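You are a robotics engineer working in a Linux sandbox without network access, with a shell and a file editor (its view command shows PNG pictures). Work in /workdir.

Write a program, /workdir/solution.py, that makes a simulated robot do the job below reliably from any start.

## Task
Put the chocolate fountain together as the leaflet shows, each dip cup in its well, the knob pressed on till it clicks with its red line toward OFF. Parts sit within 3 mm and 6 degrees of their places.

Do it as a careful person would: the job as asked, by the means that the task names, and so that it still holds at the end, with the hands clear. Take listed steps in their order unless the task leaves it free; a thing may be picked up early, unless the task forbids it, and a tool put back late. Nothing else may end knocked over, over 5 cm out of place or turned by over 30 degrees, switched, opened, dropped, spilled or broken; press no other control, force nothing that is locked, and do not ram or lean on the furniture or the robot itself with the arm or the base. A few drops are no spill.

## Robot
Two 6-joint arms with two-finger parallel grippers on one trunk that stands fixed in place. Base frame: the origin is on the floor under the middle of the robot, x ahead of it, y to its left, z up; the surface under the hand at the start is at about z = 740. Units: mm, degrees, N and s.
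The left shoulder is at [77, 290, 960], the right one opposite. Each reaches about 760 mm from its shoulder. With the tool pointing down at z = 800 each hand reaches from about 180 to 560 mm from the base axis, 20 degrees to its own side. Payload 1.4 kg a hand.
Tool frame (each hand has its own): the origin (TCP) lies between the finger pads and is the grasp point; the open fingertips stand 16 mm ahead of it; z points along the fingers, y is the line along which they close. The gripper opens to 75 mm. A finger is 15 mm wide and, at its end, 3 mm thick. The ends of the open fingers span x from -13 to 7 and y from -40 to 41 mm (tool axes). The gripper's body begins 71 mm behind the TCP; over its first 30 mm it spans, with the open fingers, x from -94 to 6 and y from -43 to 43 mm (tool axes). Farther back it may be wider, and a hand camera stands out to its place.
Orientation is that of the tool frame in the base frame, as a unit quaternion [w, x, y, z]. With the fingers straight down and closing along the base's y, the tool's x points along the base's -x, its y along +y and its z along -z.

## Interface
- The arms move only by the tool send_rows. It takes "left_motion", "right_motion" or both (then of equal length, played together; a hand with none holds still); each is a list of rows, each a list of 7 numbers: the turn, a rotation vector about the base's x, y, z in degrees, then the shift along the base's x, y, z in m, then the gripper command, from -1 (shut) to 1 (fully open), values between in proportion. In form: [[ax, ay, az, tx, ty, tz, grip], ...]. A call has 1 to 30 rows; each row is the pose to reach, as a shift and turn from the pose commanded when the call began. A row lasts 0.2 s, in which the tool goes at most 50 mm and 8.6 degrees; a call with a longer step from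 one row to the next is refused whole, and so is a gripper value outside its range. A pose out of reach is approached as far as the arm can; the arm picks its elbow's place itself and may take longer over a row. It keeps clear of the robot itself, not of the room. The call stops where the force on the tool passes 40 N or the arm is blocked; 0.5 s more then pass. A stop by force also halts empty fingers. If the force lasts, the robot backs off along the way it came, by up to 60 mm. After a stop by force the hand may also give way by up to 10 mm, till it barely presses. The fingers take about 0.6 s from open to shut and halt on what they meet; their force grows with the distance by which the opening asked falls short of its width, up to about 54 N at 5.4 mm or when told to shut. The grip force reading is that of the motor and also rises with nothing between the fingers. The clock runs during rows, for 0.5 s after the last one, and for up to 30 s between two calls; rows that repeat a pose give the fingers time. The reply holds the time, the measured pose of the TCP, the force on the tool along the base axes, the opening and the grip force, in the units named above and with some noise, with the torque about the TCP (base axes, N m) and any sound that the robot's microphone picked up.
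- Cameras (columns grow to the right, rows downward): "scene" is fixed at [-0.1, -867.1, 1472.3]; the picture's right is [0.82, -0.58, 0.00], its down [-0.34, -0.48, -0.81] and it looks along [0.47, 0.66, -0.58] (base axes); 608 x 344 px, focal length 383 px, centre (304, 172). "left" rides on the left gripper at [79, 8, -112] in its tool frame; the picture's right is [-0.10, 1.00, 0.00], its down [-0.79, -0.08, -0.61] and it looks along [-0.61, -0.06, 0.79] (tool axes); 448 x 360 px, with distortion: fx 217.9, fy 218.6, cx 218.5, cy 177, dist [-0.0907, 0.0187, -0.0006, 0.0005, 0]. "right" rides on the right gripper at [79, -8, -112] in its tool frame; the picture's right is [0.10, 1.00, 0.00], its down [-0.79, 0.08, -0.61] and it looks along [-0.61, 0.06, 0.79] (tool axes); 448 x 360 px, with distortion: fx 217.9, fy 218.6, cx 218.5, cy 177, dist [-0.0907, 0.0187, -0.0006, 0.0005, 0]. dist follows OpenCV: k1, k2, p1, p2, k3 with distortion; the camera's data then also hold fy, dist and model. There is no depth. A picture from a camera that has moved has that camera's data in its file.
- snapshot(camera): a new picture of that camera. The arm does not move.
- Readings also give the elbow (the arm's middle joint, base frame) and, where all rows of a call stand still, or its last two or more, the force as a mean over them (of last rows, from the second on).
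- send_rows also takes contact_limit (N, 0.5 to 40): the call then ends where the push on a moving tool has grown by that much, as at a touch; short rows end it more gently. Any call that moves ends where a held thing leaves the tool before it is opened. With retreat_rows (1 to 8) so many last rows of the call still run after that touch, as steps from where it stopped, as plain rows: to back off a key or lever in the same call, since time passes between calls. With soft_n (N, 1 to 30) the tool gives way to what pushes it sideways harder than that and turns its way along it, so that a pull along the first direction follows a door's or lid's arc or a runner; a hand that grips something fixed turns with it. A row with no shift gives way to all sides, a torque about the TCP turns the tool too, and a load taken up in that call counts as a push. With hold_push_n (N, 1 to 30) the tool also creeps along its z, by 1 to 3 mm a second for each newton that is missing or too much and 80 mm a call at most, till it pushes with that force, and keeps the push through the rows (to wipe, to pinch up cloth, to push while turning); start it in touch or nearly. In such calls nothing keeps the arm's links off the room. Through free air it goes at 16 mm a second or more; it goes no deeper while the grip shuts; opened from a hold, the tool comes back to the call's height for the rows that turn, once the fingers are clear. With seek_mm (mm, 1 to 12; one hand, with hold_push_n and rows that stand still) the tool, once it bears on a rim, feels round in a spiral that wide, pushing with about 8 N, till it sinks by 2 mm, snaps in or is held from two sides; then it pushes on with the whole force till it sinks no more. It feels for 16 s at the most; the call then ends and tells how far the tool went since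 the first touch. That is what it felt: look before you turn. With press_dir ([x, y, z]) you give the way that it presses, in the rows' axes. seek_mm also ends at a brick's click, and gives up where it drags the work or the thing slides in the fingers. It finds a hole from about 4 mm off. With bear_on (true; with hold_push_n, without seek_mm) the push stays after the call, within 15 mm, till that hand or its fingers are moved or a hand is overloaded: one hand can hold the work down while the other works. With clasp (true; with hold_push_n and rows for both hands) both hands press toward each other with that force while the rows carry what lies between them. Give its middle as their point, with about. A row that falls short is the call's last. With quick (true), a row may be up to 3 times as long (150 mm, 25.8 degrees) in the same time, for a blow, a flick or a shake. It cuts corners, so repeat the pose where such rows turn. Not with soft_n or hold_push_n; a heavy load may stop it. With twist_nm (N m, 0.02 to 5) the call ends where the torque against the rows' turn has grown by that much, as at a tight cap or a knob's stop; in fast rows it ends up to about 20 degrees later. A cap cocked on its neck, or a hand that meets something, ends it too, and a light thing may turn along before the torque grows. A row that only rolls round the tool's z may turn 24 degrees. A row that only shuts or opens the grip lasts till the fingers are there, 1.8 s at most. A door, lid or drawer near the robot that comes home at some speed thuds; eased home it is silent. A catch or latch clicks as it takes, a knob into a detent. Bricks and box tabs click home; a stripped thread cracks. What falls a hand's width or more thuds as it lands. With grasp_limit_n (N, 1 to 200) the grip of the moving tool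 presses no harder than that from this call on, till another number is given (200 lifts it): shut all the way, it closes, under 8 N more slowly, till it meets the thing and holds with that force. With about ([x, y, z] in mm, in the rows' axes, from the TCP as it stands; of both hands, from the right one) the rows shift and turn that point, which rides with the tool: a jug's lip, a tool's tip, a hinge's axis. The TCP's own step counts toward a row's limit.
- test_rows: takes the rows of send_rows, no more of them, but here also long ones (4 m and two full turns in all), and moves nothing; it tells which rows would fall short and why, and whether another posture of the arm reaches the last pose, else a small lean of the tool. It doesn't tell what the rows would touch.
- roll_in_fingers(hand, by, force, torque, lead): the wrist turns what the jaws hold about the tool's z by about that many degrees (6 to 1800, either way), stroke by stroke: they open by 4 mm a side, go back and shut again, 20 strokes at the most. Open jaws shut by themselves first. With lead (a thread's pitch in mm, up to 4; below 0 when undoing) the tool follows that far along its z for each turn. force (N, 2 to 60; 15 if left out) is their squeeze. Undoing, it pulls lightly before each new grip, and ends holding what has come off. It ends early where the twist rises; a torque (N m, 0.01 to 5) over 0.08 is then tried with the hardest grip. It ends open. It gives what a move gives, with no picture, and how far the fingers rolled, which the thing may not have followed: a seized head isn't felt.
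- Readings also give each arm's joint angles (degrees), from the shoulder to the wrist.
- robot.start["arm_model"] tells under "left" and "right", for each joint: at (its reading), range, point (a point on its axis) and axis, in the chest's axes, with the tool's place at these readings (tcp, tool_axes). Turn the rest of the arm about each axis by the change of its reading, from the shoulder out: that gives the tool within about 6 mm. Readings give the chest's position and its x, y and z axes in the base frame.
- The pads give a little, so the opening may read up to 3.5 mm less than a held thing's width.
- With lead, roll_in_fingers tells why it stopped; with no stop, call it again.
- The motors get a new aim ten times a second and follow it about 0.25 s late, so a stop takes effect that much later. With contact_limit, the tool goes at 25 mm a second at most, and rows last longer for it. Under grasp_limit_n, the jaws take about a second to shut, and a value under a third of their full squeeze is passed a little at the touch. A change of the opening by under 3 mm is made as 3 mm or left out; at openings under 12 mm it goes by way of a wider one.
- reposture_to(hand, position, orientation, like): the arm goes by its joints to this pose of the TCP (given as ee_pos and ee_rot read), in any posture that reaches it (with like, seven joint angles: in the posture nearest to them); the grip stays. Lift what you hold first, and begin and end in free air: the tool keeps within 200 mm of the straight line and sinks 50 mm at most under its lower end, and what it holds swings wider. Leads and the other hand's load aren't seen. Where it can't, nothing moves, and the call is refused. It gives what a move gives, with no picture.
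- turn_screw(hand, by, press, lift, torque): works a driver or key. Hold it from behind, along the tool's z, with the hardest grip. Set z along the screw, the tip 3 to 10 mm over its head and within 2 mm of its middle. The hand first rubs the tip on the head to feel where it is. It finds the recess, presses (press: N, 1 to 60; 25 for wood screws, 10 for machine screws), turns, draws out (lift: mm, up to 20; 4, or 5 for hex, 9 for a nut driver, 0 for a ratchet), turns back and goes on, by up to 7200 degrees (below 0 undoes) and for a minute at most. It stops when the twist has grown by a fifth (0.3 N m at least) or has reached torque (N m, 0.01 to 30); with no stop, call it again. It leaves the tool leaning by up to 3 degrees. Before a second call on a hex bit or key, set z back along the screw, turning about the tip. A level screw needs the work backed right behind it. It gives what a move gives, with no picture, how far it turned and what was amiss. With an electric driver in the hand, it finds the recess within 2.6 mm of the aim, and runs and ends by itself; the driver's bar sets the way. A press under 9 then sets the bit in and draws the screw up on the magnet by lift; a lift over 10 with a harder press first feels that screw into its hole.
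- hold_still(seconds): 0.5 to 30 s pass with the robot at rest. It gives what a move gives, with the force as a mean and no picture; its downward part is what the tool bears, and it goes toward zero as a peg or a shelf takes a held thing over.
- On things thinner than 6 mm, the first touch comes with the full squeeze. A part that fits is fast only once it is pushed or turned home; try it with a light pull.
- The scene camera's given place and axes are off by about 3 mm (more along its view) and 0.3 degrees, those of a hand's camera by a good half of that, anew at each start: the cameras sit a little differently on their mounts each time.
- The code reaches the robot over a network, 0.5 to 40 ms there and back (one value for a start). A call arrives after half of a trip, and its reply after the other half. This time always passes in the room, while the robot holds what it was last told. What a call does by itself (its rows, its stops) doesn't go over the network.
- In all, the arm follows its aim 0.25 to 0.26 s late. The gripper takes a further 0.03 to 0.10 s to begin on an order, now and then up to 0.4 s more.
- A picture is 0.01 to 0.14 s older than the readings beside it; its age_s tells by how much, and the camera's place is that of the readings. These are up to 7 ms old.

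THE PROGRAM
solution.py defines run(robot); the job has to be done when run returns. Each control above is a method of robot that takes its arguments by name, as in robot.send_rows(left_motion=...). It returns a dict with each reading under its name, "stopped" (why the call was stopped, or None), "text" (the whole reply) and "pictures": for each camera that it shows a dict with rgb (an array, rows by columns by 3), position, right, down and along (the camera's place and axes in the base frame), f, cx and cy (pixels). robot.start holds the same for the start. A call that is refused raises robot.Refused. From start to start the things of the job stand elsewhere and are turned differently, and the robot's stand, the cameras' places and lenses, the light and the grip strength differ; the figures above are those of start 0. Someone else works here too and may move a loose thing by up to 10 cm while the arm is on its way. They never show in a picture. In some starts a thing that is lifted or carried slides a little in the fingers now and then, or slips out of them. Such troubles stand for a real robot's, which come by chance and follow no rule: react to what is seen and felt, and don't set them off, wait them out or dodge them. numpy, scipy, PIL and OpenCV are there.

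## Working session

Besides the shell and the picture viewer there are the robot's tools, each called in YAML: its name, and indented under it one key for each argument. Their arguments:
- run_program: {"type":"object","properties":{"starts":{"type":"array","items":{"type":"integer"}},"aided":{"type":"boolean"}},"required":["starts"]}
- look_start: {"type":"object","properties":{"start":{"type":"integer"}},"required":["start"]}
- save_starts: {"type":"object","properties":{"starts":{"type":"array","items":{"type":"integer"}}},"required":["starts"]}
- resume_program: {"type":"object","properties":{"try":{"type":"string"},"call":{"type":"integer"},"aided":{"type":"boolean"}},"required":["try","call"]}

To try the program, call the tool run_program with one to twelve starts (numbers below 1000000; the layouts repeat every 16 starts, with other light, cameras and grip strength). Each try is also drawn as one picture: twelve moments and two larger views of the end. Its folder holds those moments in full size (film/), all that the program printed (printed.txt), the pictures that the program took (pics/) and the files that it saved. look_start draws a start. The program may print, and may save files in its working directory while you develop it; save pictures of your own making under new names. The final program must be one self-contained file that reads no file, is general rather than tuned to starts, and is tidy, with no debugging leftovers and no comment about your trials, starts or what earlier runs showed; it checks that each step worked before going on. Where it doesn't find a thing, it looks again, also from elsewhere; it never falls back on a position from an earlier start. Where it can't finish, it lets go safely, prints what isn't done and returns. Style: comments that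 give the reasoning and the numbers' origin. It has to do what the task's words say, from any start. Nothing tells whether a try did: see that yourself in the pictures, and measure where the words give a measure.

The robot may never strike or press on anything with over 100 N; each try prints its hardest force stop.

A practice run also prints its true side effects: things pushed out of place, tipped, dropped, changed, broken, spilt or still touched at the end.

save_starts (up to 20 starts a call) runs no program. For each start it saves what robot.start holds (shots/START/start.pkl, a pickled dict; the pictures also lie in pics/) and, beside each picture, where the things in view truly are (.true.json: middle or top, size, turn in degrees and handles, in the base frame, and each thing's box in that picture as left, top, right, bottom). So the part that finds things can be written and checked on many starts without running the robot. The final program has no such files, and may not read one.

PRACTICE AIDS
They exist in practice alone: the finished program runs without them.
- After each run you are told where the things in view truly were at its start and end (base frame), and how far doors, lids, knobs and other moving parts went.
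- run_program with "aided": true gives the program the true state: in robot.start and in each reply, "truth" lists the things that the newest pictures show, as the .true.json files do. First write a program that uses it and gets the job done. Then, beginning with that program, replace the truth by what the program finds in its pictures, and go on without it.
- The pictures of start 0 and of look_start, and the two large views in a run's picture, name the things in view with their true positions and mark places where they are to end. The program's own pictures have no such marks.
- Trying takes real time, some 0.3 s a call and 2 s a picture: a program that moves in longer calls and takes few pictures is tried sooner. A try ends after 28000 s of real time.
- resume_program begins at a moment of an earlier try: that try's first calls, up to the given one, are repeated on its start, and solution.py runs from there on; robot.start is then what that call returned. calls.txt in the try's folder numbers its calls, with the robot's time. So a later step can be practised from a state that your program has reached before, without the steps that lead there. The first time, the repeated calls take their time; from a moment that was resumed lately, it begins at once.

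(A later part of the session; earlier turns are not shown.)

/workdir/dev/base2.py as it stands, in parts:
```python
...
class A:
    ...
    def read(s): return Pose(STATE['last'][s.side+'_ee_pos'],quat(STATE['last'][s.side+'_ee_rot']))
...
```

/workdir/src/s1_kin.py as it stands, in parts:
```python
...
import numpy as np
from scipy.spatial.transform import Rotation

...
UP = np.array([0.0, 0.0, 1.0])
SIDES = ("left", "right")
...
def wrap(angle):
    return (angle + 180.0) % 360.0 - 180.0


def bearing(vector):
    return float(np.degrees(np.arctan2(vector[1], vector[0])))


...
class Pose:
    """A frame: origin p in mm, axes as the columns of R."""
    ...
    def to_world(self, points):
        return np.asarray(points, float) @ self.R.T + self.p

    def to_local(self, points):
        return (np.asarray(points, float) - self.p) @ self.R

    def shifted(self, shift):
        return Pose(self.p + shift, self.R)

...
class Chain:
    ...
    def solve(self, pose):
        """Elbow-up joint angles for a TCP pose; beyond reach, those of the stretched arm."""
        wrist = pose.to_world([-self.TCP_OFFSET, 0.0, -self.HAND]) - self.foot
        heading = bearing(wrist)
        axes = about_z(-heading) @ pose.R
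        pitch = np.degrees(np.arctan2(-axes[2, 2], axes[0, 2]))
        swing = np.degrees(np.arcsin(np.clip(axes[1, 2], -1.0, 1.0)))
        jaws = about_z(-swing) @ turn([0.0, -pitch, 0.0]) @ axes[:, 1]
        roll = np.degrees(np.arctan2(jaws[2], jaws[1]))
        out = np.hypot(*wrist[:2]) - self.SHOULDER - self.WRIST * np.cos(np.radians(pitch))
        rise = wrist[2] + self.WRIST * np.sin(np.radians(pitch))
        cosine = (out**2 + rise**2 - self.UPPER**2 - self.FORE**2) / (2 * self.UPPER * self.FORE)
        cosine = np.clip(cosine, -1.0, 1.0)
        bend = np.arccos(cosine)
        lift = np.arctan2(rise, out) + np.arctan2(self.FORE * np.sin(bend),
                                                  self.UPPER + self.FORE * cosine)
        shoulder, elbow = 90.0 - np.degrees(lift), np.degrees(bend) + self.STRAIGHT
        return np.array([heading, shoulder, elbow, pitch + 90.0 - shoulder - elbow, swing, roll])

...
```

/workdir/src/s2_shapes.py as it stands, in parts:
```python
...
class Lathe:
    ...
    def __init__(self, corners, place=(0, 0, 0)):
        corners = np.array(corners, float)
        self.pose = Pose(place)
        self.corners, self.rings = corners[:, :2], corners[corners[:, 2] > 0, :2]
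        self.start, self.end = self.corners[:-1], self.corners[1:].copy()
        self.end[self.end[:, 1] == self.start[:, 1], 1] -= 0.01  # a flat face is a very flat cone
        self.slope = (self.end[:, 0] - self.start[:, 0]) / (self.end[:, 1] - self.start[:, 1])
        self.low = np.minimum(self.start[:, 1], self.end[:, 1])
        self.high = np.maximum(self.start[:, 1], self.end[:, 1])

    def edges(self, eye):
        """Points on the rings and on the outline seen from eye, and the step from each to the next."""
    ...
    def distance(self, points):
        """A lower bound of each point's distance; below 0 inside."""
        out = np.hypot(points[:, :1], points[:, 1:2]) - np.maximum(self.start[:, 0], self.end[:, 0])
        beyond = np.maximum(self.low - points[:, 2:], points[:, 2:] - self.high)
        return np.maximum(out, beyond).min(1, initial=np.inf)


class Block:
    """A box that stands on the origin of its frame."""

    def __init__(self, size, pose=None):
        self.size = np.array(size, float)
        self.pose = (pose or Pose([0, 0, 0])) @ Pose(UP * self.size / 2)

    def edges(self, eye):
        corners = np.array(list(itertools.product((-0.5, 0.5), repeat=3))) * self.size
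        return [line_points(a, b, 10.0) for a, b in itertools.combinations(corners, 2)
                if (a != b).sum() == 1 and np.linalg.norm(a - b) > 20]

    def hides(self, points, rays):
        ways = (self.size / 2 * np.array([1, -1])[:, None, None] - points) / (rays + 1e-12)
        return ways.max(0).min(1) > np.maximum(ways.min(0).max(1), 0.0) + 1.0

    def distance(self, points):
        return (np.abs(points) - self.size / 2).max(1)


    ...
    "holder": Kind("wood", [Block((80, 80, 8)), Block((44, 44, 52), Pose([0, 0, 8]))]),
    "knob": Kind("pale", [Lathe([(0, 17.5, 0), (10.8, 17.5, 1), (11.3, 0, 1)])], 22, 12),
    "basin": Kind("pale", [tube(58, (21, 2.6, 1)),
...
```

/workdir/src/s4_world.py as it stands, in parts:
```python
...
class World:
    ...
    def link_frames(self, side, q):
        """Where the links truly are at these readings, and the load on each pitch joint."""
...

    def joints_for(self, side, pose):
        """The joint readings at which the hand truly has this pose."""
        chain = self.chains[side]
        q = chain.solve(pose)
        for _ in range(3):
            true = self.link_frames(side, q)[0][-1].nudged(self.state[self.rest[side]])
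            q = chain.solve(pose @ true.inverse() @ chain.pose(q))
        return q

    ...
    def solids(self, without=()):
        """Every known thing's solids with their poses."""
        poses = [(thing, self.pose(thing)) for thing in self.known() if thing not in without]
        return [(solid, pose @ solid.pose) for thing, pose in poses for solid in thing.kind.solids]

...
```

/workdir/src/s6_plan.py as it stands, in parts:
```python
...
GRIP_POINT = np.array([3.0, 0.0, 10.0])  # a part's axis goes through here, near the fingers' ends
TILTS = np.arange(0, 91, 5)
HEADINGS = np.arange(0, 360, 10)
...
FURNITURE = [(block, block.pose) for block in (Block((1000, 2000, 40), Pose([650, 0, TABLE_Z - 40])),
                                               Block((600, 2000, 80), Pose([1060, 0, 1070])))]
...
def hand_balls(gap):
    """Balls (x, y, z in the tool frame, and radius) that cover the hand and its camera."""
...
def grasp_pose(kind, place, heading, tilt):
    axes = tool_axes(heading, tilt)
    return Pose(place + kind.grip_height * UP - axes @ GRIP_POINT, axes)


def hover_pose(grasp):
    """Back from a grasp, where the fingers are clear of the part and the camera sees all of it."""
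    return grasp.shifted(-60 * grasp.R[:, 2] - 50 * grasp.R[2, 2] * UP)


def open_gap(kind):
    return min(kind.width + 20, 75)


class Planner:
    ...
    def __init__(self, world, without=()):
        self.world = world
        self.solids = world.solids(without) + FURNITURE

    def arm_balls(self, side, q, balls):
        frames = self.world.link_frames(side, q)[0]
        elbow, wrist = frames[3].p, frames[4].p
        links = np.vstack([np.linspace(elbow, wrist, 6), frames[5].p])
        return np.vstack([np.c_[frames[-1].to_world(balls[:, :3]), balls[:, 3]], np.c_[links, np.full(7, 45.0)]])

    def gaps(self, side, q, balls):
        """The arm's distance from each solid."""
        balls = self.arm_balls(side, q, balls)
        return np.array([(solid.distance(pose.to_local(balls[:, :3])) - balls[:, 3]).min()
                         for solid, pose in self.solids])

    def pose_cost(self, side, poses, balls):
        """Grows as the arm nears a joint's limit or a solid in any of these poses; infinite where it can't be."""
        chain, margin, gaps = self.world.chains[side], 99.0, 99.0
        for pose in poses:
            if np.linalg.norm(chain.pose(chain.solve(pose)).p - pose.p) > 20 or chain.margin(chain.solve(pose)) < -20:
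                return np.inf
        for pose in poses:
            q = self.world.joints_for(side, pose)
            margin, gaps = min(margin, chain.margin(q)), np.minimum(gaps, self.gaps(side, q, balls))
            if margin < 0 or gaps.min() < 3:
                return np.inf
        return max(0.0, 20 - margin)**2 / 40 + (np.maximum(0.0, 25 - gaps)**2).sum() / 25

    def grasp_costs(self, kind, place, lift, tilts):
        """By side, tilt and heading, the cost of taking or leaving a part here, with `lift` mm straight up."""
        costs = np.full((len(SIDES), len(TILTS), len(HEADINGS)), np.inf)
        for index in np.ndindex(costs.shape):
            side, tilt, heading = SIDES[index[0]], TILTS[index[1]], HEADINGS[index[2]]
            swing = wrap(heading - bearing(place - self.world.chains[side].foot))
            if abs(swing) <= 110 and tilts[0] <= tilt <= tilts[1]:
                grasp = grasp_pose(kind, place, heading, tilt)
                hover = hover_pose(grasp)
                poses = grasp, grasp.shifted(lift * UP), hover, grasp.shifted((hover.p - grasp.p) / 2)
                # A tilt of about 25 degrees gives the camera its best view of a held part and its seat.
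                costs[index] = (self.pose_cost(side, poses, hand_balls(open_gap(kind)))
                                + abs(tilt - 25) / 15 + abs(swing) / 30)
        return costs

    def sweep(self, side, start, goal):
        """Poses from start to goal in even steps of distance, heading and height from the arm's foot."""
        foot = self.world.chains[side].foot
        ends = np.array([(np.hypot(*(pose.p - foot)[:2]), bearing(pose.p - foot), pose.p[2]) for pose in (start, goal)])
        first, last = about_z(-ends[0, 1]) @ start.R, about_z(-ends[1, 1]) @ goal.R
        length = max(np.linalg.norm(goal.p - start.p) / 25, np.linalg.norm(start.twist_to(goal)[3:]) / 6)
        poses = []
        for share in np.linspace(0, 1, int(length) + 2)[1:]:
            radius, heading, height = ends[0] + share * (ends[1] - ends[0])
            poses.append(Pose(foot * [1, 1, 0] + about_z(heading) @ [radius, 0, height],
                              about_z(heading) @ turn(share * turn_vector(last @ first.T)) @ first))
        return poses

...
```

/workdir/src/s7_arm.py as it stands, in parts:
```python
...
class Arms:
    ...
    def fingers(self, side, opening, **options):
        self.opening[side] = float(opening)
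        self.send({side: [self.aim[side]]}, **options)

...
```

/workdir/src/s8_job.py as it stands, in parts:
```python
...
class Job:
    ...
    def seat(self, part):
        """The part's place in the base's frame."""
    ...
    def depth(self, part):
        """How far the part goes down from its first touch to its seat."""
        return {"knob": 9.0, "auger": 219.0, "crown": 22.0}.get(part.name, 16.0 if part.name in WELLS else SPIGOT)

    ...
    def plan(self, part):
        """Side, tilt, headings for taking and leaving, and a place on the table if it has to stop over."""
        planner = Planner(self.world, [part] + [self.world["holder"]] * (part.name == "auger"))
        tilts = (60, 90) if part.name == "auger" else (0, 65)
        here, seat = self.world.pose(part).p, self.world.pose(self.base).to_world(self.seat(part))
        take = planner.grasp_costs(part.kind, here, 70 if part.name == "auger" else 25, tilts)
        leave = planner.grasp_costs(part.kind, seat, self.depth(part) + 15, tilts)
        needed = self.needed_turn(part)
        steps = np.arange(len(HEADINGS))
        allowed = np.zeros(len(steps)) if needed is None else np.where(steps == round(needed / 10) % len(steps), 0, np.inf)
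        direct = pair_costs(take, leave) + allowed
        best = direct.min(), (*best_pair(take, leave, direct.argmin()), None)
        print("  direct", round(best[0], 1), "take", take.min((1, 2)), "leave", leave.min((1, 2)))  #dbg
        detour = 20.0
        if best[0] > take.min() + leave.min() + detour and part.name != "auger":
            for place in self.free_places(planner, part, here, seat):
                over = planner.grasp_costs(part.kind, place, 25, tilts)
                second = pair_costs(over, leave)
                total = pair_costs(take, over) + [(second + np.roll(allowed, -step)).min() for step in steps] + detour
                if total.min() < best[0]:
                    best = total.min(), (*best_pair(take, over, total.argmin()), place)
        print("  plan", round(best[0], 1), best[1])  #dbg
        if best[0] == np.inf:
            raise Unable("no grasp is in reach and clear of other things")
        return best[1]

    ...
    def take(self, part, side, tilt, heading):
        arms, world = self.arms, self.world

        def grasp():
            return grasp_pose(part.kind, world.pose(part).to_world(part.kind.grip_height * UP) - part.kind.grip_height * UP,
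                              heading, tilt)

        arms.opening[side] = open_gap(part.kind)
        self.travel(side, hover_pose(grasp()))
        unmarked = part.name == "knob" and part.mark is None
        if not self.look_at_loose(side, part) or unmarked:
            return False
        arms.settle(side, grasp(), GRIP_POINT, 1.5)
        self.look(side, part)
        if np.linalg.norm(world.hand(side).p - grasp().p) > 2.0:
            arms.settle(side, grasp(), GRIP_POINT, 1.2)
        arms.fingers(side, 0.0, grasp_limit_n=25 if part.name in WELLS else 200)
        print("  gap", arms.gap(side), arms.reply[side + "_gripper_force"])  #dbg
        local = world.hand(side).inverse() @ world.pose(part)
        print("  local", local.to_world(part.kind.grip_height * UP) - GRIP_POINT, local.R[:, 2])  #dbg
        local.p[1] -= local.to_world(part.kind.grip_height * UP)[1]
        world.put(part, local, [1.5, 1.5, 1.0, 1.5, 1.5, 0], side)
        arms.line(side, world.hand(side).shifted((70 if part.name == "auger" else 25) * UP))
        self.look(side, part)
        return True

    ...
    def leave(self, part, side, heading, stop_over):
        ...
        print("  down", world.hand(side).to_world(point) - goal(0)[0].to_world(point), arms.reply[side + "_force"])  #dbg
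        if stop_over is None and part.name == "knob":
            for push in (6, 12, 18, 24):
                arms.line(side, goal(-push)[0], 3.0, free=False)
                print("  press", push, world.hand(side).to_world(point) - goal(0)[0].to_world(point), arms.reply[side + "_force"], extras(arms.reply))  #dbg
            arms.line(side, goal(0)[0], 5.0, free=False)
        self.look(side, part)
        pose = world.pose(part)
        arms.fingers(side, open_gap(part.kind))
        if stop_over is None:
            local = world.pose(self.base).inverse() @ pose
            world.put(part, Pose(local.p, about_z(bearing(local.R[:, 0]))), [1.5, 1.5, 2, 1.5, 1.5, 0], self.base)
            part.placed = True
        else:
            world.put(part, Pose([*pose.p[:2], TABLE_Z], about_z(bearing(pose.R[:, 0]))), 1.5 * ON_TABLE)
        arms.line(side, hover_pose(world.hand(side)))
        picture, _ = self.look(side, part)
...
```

```bash
cd /workdir/src; python3 - <<'E'
s=open('s1_kin.py').read()
s=s.replace('''"""Elbow-up joint angles for a TCP pose; beyond reach, those of the stretched arm."""''','''"""Elbow-up joint angles for a TCP pose. The farther it is out of reach, the more the elbow is overbent."""''')
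s=s.replace('''        cosine = np.clip(cosine, -1.0, 1.0)
        bend = np.arccos(cosine)
''','''        bend = np.arccos(max(cosine, -1.0)) if cosine < 1.0 else -np.arccosh(cosine)
''').replace("self.UPPER + self.FORE * cosine)","self.UPPER + self.FORE * np.cos(bend))")
open('s1_kin.py','w').write(s)
s=open('s2_shapes.py').read()
a=s.index('''        """A lower bound of each point's distance''');b=s.index("class Block")
s=s[:a]+'''        """Each point's distance from the surface; below 0 within its outside."""
        offsets = np.c_[np.hypot(points[:, 0], points[:, 1]), points[:, 2]][:, None] - self.start
        sides = self.end - self.start
        shares = (offsets[..., 0] * sides[:, 0] + offsets[..., 1] * sides[:, 1]) / (sides**2).sum(1)
        gaps = np.hypot(*(offsets - shares.clip(0, 1)[..., None] * sides).T).min(0, initial=np.inf)
        within = ((points[:, 2:] > self.low) & (points[:, 2:] < self.high)
                  & (offsets[..., 0] < self.slope * offsets[..., 1])).any(1)
        return np.where(within, -gaps, gaps)


'''+s[b:]
s=s.replace("        self.high = np.maximum(self.start[:, 1], self.end[:, 1])\n","        self.high = np.maximum(self.start[:, 1], self.end[:, 1])\n        self.bound = np.hypot(*self.corners.T).max()\n")
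s=s.replace("@ Pose(UP * self.size / 2)\n","@ Pose(UP * self.size / 2)\n        self.bound = np.linalg.norm(self.size) / 2\n")
s=s.replace("        return (np.abs(points) - self.size / 2).max(1)","        beyond = np.abs(points) - self.size / 2\n        return np.linalg.norm(beyond.clip(0), axis=1) + beyond.max(1).clip(None, 0)")
s=s.replace('(11.3, 0, 1)])], 22, 12)','(11.3, 0, 1)])], 22, 14)')
open('s2_shapes.py','w').write(s)
s=open('s6_plan.py').read()
a=s.index("    def arm_balls");b=s.index("    def sweep")
s=s[:a]+'''    def gaps(self, side, q, balls):
        """The arm's distance from each solid, up to AMPLE."""
        frames = self.world.link_frames(side, q)[0]
        links = np.vstack([np.linspace(frames[3].p, frames[4].p, 6), frames[5].p])  # forearm and wrist
        centres, radii = np.vstack([frames[-1].to_world(balls[:, :3]), links]), np.r_[balls[:, 3], [45.0] * 7]
        near = cdist(self.origins, centres) - self.bounds[:, None] - radii < AMPLE
        gaps = np.full(len(self.solids), AMPLE)
        for index in np.flatnonzero(near.any(1)):
            (solid, pose), some = self.solids[index], near[index]
            gaps[index] = (solid.distance(pose.to_local(centres[some])) - radii[some]).min(initial=AMPLE)
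        return gaps

    def pose_cost(self, side, poses, balls):
        """Grows as the arm nears a joint's limit or a solid in any of these poses; infinite where it can't be."""
        chain, margin, gaps = self.world.chains[side], 99.0, AMPLE
        for pose in poses:
            if chain.margin(chain.solve(pose)) < -40:  # more than the arm's errors can make up for
                return np.inf
            q = self.world.joints_for(side, pose, rounds=1)
            margin = min(margin, chain.margin(q))
            if margin >= 0:
                gaps = np.minimum(gaps, self.gaps(side, q, balls))
            if margin < 0 or gaps.min() < 3:
                return np.inf
        return max(0.0, 20 - margin)**2 / 40 + ((AMPLE - gaps)**2).sum() / AMPLE

    def grasp_costs(self, kind, place, gap, lift, tilts):
        """By side, tilt and heading, the cost of taking or leaving a part here, with `lift` mm straight up."""
        costs = np.full((len(SIDES), len(TILTS), len(HEADINGS)), np.inf)
        for index in np.ndindex(costs.shape):
            side, tilt, heading = SIDES[index[0]], TILTS[index[1]], HEADINGS[index[2]]
            swing = wrap(heading - bearing(place - self.world.chains[side].foot))
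            if abs(swing) <= 100 - 0.6 * tilt and tilts[0] <= tilt <= tilts[1]:
                grasp = grasp_pose(kind, place, heading, tilt)
                hover = hover_pose(grasp)
                poses = grasp, hover, grasp.shifted(lift * UP), grasp.shifted((hover.p - grasp.p) / 2)
                # A tilt of about 25 degrees gives the camera its best view of a held part and its seat.
                costs[index] = self.pose_cost(side, poses, hand_balls(gap)) + abs(tilt - 25) / 15 + abs(swing) / 30
        return costs

'''+s[b:]
s=s.replace("        self.solids = world.solids(without) + FURNITURE\n","        self.solids = world.solids(without) + FURNITURE\n        self.origins = np.array([pose.p for _, pose in self.solids])\n        self.bounds = np.array([solid.bound for solid, _ in self.solids])\n")
s=s.replace("TILTS = np","AMPLE = 25.0                             # mm of room that is enough\nTILTS = np")
s=s.replace('''def open_gap(kind):
    return min(kind.width + 20, 75)
''','''def taking_gap(kind):
    return min(kind.width + 20, 75)


def leaving_gap(kind):
    return kind.width + 12
''')
open('s6_plan.py','w').write(s)
s=open('s1_kin.py').read()
s=s.replace("from scipy.spatial.transform","from scipy.spatial.distance import cdist\nfrom scipy.spatial.transform")
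open('s1_kin.py','w').write(s)
s=open('s4_world.py').read()
s=s.replace("def joints_for(self, side, pose):","def joints_for(self, side, pose, rounds=3):").replace("        for _ in range(3):\n            true =","        for _ in range(rounds):\n            true =")
open('s4_world.py','w').write(s)
s=open('s8_job.py').read()
s=s.replace('here, 70 if','here, taking_gap(part.kind), 70 if').replace('''seat, self.depth(part) + 15, tilts)''','''seat + 10 * UP * (part.name == "auger"), leaving_gap(part.kind), self.depth(part) + 15, tilts)''').replace("place, 25, tilts)","place, taking_gap(part.kind), 25, tilts)")
s=s.replace("arms.opening[side] = open_gap","arms.opening[side] = taking_gap").replace("arms.fingers(side, open_gap","arms.fingers(side, leaving_gap")
open('s8_job.py','w').write(s)
E
cd ../dev; export OMP_NUM_THREADS=1 OPENBLAS_NUM_THREADS=1; time python3 t6.py
```

```text
16 14s knob l25 32.5, teal r40 8.4, pink r25 6.0, purp r25 5.9, yell r25 7.3, basi l30 1.0, long r30 7.9, larg l35 12.6, shor l35 20.5, medi l40 13.3, shor r40 20.8, smal r40 13.4, auge r80 16.4, crow r45 9.6
17 14s knob l25 33.8, teal r35 8.4, pink r25 6.8, purp r45 19.6, yell r25 7.2, basi l25 0.4, long l30 8.0, larg l45 13.7, shor l35 20.3, medi l40 13.3, shor r40 20.8, smal r40 13.6, auge r80 16.4, crow r45 9.7
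18 12s knob FAIL, teal l40 8.2, pink r45 8.7, purp r40 8.0, yell r25 6.0, basi l25 0.3, long l25 7.9, larg l30 12.0, shor l40 21.5, medi l35 12.7, shor l40 21.0, smal l50 14.2, auge r90 16.6, crow l45 10.4
19 14s knob r25 41.0, teal l55 10.2, pink r40 8.1, purp r25 6.0, yell r25 6.0, basi l25 0.2, long l25 7.1, larg l30 11.9, shor l50 23.9, medi l35 12.6, shor l35 20.2, smal r50 14.8, auge r85 16.5, crow l40 10.3
20 15s knob r25 32.8, teal r40 8.5, pink r25 6.2, purp r25 6.0, yell r25 6.1, basi l30 0.9, long l35 8.6, larg l35 12.7, shor l40 20.9, medi r35 12.7, shor r40 20.8, smal r45 13.5, auge r80 16.3, crow r45 9.6
21 15s knob l25 33.2, teal r30 6.9, pink r25 6.1, purp r25 6.0, yell r25 6.2, basi r30 0.9, long l35 8.6, larg l55 17.4, shor l40 20.7, medi r35 13.2, shor r35 20.4, smal r40 13.2, auge r75 16.5, crow r45 9.7
22 22s knob r25 100.8>, knob r40 51.0, teal r25 6.0, pink r25 6.0, purp r35 8.1, yell r50 15.0, basi l30 0.8, long l35 9.6, larg l35 12.5, shor l40 21.1, medi r40 13.2, shor r45 21.2, smal r45 13.6, auge r85 16.5, crow r50 10.1
23 16s knob l25 32.1, teal r45 18.0, pink r35 7.4, purp r25 6.4, yell r25 6.1, basi l25 0.0, long l50 10.5, larg l35 12.5, shor l35 20.3, medi l35 12.9, shor l40 20.8, smal r45 15.4, auge r85 16.7, crow r50 10.2
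24 25s knob l25 40.6, teal r40 31.1>, teal l25 6.0, pink r45 8.7, purp r25 5.9, yell r25 6.1, basi l25 0.3, long l25 7.1, larg l35 12.7, shor l30 19.6, medi l30 12.4, shor l35 20.3, smal l45 14.0, auge l75 16.3, crow l40 10.2
25 16s knob l30 36.9, teal r30 6.9, pink r25 6.0, purp r25 5.9, yell r25 6.0, basi l35 1.8, long r30 7.9, larg l40 13.5, shor r30 19.7, medi r35 12.8, shor r35 20.4, smal r45 13.9, auge r75 16.4, crow r55 13.7
26 16s knob l25 33.6, teal r40 10.0, pink r60 48.8, purp r25 6.2, yell r30 7.0, basi l25 0.1, long l25 9.5, larg l30 11.8, shor l35 20.3, medi l35 12.9, shor l40 20.8, smal r45 14.7, auge r80 16.6, crow l45 10.0
27 17s knob l25 31.8, teal l45 9.5, pink l30 6.9, purp r25 6.0, yell r25 6.2, basi l25 0.3, long l25 7.2, larg l30 12.0, shor l30 19.6, medi l30 12.3, shor r45 21.5, smal l40 13.1, auge l80 16.5, crow l40 10.5
28 23s knob r35 74.5, teal cup FAIL, pink r25 6.0, purp r25 6.0, yell r25 6.1, basi l35 1.4, long r35 9.1, larg l40 13.2, shor l45 21.2, medi r30 12.3, shor r35 20.7, smal r40 13.2, auge r75 16.4, crow r40 9.2
29 15s knob r25 33.5, teal r50 18.7, pink r40 8.4, purp r25 6.2, yell r25 5.9, basi l25 0.2, long l50 10.5, larg l30 11.8, shor l35 20.2, medi l35 12.4, shor l40 20.8, smal r45 13.8, auge r85 16.7, crow r50 10.1
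30 16s knob l25 33.5, teal r40 9.2, pink r30 6.8, purp r25 6.1, yell r25 6.1, basi l30 0.9, long l35 8.6, larg l35 12.6, shor l40 20.9, medi l45 13.8, shor r40 20.8, smal r45 14.3, auge r80 16.4, crow r45 9.5
31 15s knob r25 49.9, teal r25 6.0, pink r25 6.0, purp r25 6.1, yell r25 6.1, basi r25 0.2, long r35 8.6, larg l50 14.1, shor l50 22.5, medi r30 11.9, shor r35 20.2, smal r35 13.0, auge r70 16.1, crow r40 9.1
real	2m13.476s
user	4m24.805s
sys	0m0.156s
```

```bash
cd /workdir; ls -la . src dev runs | head -100; wc -l src/*; cat build.py; cat dev/spy.py
```

```text
.:
total 60
drwxr-xr-x  9 agent agent 4096 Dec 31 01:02 .
drwxr-xr-x 22 root  root  4096 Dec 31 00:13 ..
-rw-r--r--  1 agent agent  419 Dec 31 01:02 build.py
drwxr-xr-x  2 agent agent 4096 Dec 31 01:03 dev
-rw-r--r--  1 agent agent  765 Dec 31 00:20 mont.py
drwxr-xr-x  2 agent agent 4096 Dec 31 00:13 pics
drwxr-xr-x 26 agent agent 4096 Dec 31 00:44 runs
drwxr-xr-x 18 agent agent 4096 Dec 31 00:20 shots
-rw-r--r--  1 agent agent 8365 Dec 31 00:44 solution.py
drwxr-xr-x  2 agent agent 4096 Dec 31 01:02 src
drwxr-xr-x  3 agent agent 4096 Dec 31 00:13 start0
-rw-r--r--  1 agent agent  810 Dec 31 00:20 tab.py
drwxr-xr-x  2 agent agent 4096 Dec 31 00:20 v

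dev:
total 101840
drwxr-xr-x 2 agent agent      4096 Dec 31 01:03 .
drwxr-xr-x 9 agent agent      4096 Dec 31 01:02 ..
-rw-r--r-- 1 agent agent      2682 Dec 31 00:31 004_start0_x.pkl
-rw-r--r-- 1 agent agent     17967 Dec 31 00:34 004_start0_xx.pkl
-rw-r--r-- 1 agent agent      1962 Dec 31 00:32 004_start4_x.pkl
-rw-r--r-- 1 agent agent     17967 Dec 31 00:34 004_start4_xx.pkl
-rw-r--r-- 1 agent agent   3389723 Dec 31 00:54 F.pkl
-rw-r--r-- 1 agent agent      1268 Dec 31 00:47 an6.py
-rw-r--r-- 1 agent agent      1699 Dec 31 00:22 base0.py
-rw-r--r-- 1 agent agent      2246 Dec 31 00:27 base1.py
-rw-r--r-- 1 agent agent      2382 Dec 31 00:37 base2.py
-rw-r--r-- 1 agent agent 100712213 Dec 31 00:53 col.pkl
-rw-r--r-- 1 agent agent       610 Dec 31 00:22 e1.py
-rw-r--r-- 1 agent agent       997 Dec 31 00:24 e2.py
-rw-r--r-- 1 agent agent      2146 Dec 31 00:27 e3.py
-rw-r--r-- 1 agent agent      1113 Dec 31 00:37 e4.py
-rw-r--r-- 1 agent agent       757 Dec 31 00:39 e5.py
-rw-r--r-- 1 agent agent      1106 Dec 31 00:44 e6.py
-rw-r--r-- 1 agent agent       288 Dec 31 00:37 fake.py
-rw-r--r-- 1 agent agent      7070 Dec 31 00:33 fit0.py
-rw-r--r-- 1 agent agent      3403 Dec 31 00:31 fit1.py
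-rw-r--r-- 1 agent agent      2011 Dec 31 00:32 fit2.py
-rw-r--r-- 1 agent agent      3915 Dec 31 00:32 fit3.py
-rw-r--r-- 1 agent agent      2701 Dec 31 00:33 fit4.py
-rw-r--r-- 1 agent agent      1913 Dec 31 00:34 fit5.py
-rw-r--r-- 1 agent agent       577 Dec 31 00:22 kin.py
-rw-r--r-- 1 agent agent      1506 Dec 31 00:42 leaf.py
-rw-r--r-- 1 agent agent      2688 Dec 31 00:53 lib.py
-rw-r--r-- 1 agent agent      1565 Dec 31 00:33 off.py
-rw-r--r-- 1 agent agent      2935 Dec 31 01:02 spy.py
-rw-r--r-- 1 agent agent       651 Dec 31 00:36 t1.py
-rw-r--r-- 1 agent agent      1794 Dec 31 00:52 t2.py
-rw-r--r-- 1 agent agent      1815 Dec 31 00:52 t3.py
-rw-r--r-- 1 agent agent      1436 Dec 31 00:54 t4.py
-rw-r--r-- 1 agent agent      1812 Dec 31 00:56 t5.py
-rw-r--r-- 1 agent agent      1328 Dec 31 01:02 t6.py
-rw-r--r-- 1 agent agent       734 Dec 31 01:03 t7.py

runs:
total 104
drwxr-xr-x 26 agent agent 4096 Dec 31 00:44 .
drwxr-xr-x  9 agent agent 4096 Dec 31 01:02 ..
drwxr-xr-x  3 agent agent 4096 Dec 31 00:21 002_start2
drwxr-xr-x  4 agent agent 4096 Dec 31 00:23 003_start0
drwxr-xr-x  4 agent agent 4096 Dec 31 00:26 004_start0
drwxr-xr-x  4 agent agent 4096 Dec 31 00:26 004_start4
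drwxr-xr-x  4 agent agent 4096 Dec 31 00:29 005_start0
drwxr-xr-x  4 agent agent 4096 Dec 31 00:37 006_start0
drwxr-xr-x  4 agent agent 4096 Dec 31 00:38 007_start0
drwxr-xr-x  4 agent agent 4096 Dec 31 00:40 008_start16
drwxr-xr-x  4 agent agent 4096 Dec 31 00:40 008_start17
drwxr-xr-x  4 agent agent 4096 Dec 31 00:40 008_start18
drwxr-xr-x  4 agent agent 4096 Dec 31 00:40 008_start19
drwxr-xr-x  4 agent agent 4096 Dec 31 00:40 008_start20
drwxr-xr-x  4 agent agent 4096 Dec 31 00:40 008_start21
drwxr-xr-x  4 agent agent 4096 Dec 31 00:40 008_start22
drwxr-xr-x  4 agent agent 4096 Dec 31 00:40 008_start23
drwxr-xr-x  4 agent agent 4096 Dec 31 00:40 008_start24
drwxr-xr-x  4 agent agent 4096 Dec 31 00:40 008_start25
drwxr-xr-x  4 agent agent 4096 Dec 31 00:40 008_start26
drwxr-xr-x  4 agent agent 4096 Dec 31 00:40 008_start27
drwxr-xr-x  4 agent agent 4096 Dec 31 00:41 009_start28
drwxr-xr-x  4 agent agent 4096 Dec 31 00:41 009_start29
drwxr-xr-x  4 agent agent 4096 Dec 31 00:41 009_start30
drwxr-xr-x  4 agent agent 4096 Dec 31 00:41 009_start31
drwxr-xr-x  4 agent agent 4096 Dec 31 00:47 010_start16

src:
total 92
drwxr-xr-x 2 agent agent  4096 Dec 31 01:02 .
drwxr-xr-x 9 agent agent  4096 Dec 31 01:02 ..
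-rw-r--r-- 1 agent agent  5611 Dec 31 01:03 s1_kin.py
-rw-r--r-- 1 agent agent  7876 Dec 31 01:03 s2_shapes.py
-rw-r--r-- 1 agent agent  4843 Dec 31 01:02 s3_picture.py
-rw-r--r-- 1 agent agent  9915 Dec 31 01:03 s4_world.py
-rw-r--r-- 1 agent agent  8961 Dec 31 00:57 s5_find.py
-rw-r--r-- 1 agent agent  8449 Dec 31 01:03 s6_plan.py
-rw-r--r-- 1 agent agent  6589 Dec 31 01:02 s7_arm.py
-rw-r--r-- 1 agent agent 14404 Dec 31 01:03 s8_job.py
  149 src/s1_kin.py
  155 src/s2_shapes.py
   85 src/s3_picture.py
  199 src/s4_world.py
  164 src/s5_find.py
  157 src/s6_plan.py
  125 src/s7_arm.py
  272 src/s8_job.py
 1306 total
import glob,sys,re
s=''.join(open(f).read() for f in sorted(glob.glob('/workdir/src/s*.py')))
if 'final' in sys.argv: s=''.join(l for l in s.splitlines(True) if not l.rstrip().endswith('#dbg'))
else: s+=open('/workdir/dev/spy.py').read()
for a in sys.argv[1:]:
    if a.endswith('.py'): s+='\n'+open(a).read()
compile(s,'solution.py','exec');open('/workdir/solution.py','w').write(s);print(len(s.splitlines()),'lines')


# ---- dev only
import pickle,builtins,traceback,os
np.set_printoptions(precision=1,suppress=True,linewidth=220)
_OUT=open("out.txt","w");_LOG=[];_HOOK=[None]
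def print(*a):
    _OUT.write(" ".join(str(x) for x in a)+"\n");_OUT.flush()
_TN={'fountain base':'base','fountain basin':'basin','long tower sleeve':'long sleeve','short tower sleeve':'short sleeve','large fountain tier':'large tier','medium fountain tier':'medium tier','small fountain tier':'small tier','fountain auger':'auger','fountain crown':'crown','control knob':'knob','fountain leaflet':'leaflet','auger holder':'holder',**{c+' dip cup':c+' cup' for c in('pink','teal','yellow','purple')}}
_TRUTH={}
def extras(r): return {k:v for k,v in r.items() if not k.startswith(('left_','right_','chest','clock','pictures','text','truth','stopped','arm_model'))}
def _strip(r):
    r=dict(r)
    if r.get('pictures'): r['pictures']={k:{a:b for a,b in v.items() if a!='rgb'} for k,v in r['pictures'].items()}
    return r
class Spy:
    def __init__(s,robot): s._r=robot;s.start=robot.start;s.Refused=robot.Refused;_LOG.append(('start',{},_strip(robot.start)))
    def __getattr__(s,n):
        def f(**k):
            r=getattr(s._r,n)(**k);_LOG.append((n,k,_strip(r)))
            if n=='snapshot':
                _TRUTH['now']=r.get('truth') or []
                for t in _TRUTH['now']:
                    if t['name']=='fountain base':_TRUTH['base']=t
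            e={a:b for a,b in extras(r).items() if 'mean' not in a}
            if e and n!='snapshot':print('  [%d]'%(len(_LOG)-1),e)
            return r
        return f
def debug(job,picture,shares,thing):
    w=job.world;s='  #%d %s'%(len(_LOG)-1,picture.side[0])
    s+=' n%d base %.2f rest %s'%(len(shares),shares.get(job.base,-1),w.state[w.rest[picture.side]][:3])
    low=[(t.name,round(float(v),2)) for t,v in shares.items() if v<.45 and t is not thing and t.name not in('leaflet','auger','holder')]
    if thing is not None and thing.anchor is not None:
        B=w.pose(job.base);P=B.inverse()@w.pose(thing);c=P.to_world(UP*thing.kind.height/2)
        s+=' | %s %.2f nudge %s seat %s lean %.1f'%(thing.name,shares.get(thing,-1),w.state[thing.slot][:5],P.p-job.seat(thing),P.lean())
        tb=_TRUTH.get('base');T=[t for t in _TRUTH.get('now',[]) if _TN.get(t['name'])==thing.name]
        if tb and T:
            TB=Pose(tb['centre'][:2]+[740],about_z(tb['yaw']+90));t=min(T,key=lambda t:np.linalg.norm(TB.to_local(t['centre'])-c))
            s+=' | err %s tilt %s'%(c-TB.to_local(t['centre']),t['tilt'])
            if thing.name=='knob':s+=' yaw %.0f'%wrap(t['yaw']-tb['yaw'])
    print(s,low or '')
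    if _HOOK[0]:_HOOK[0](job,picture,shares,thing,len(_LOG)-1)
_run=run
def run(robot):
    try:_run(Spy(robot))
    except Exception:
        print(traceback.format_exc());builtins.print(traceback.format_exc()[-400:])
    finally:
        if not _HOOK[0]:pickle.dump(_LOG,open('calls.pkl','wb'))
```

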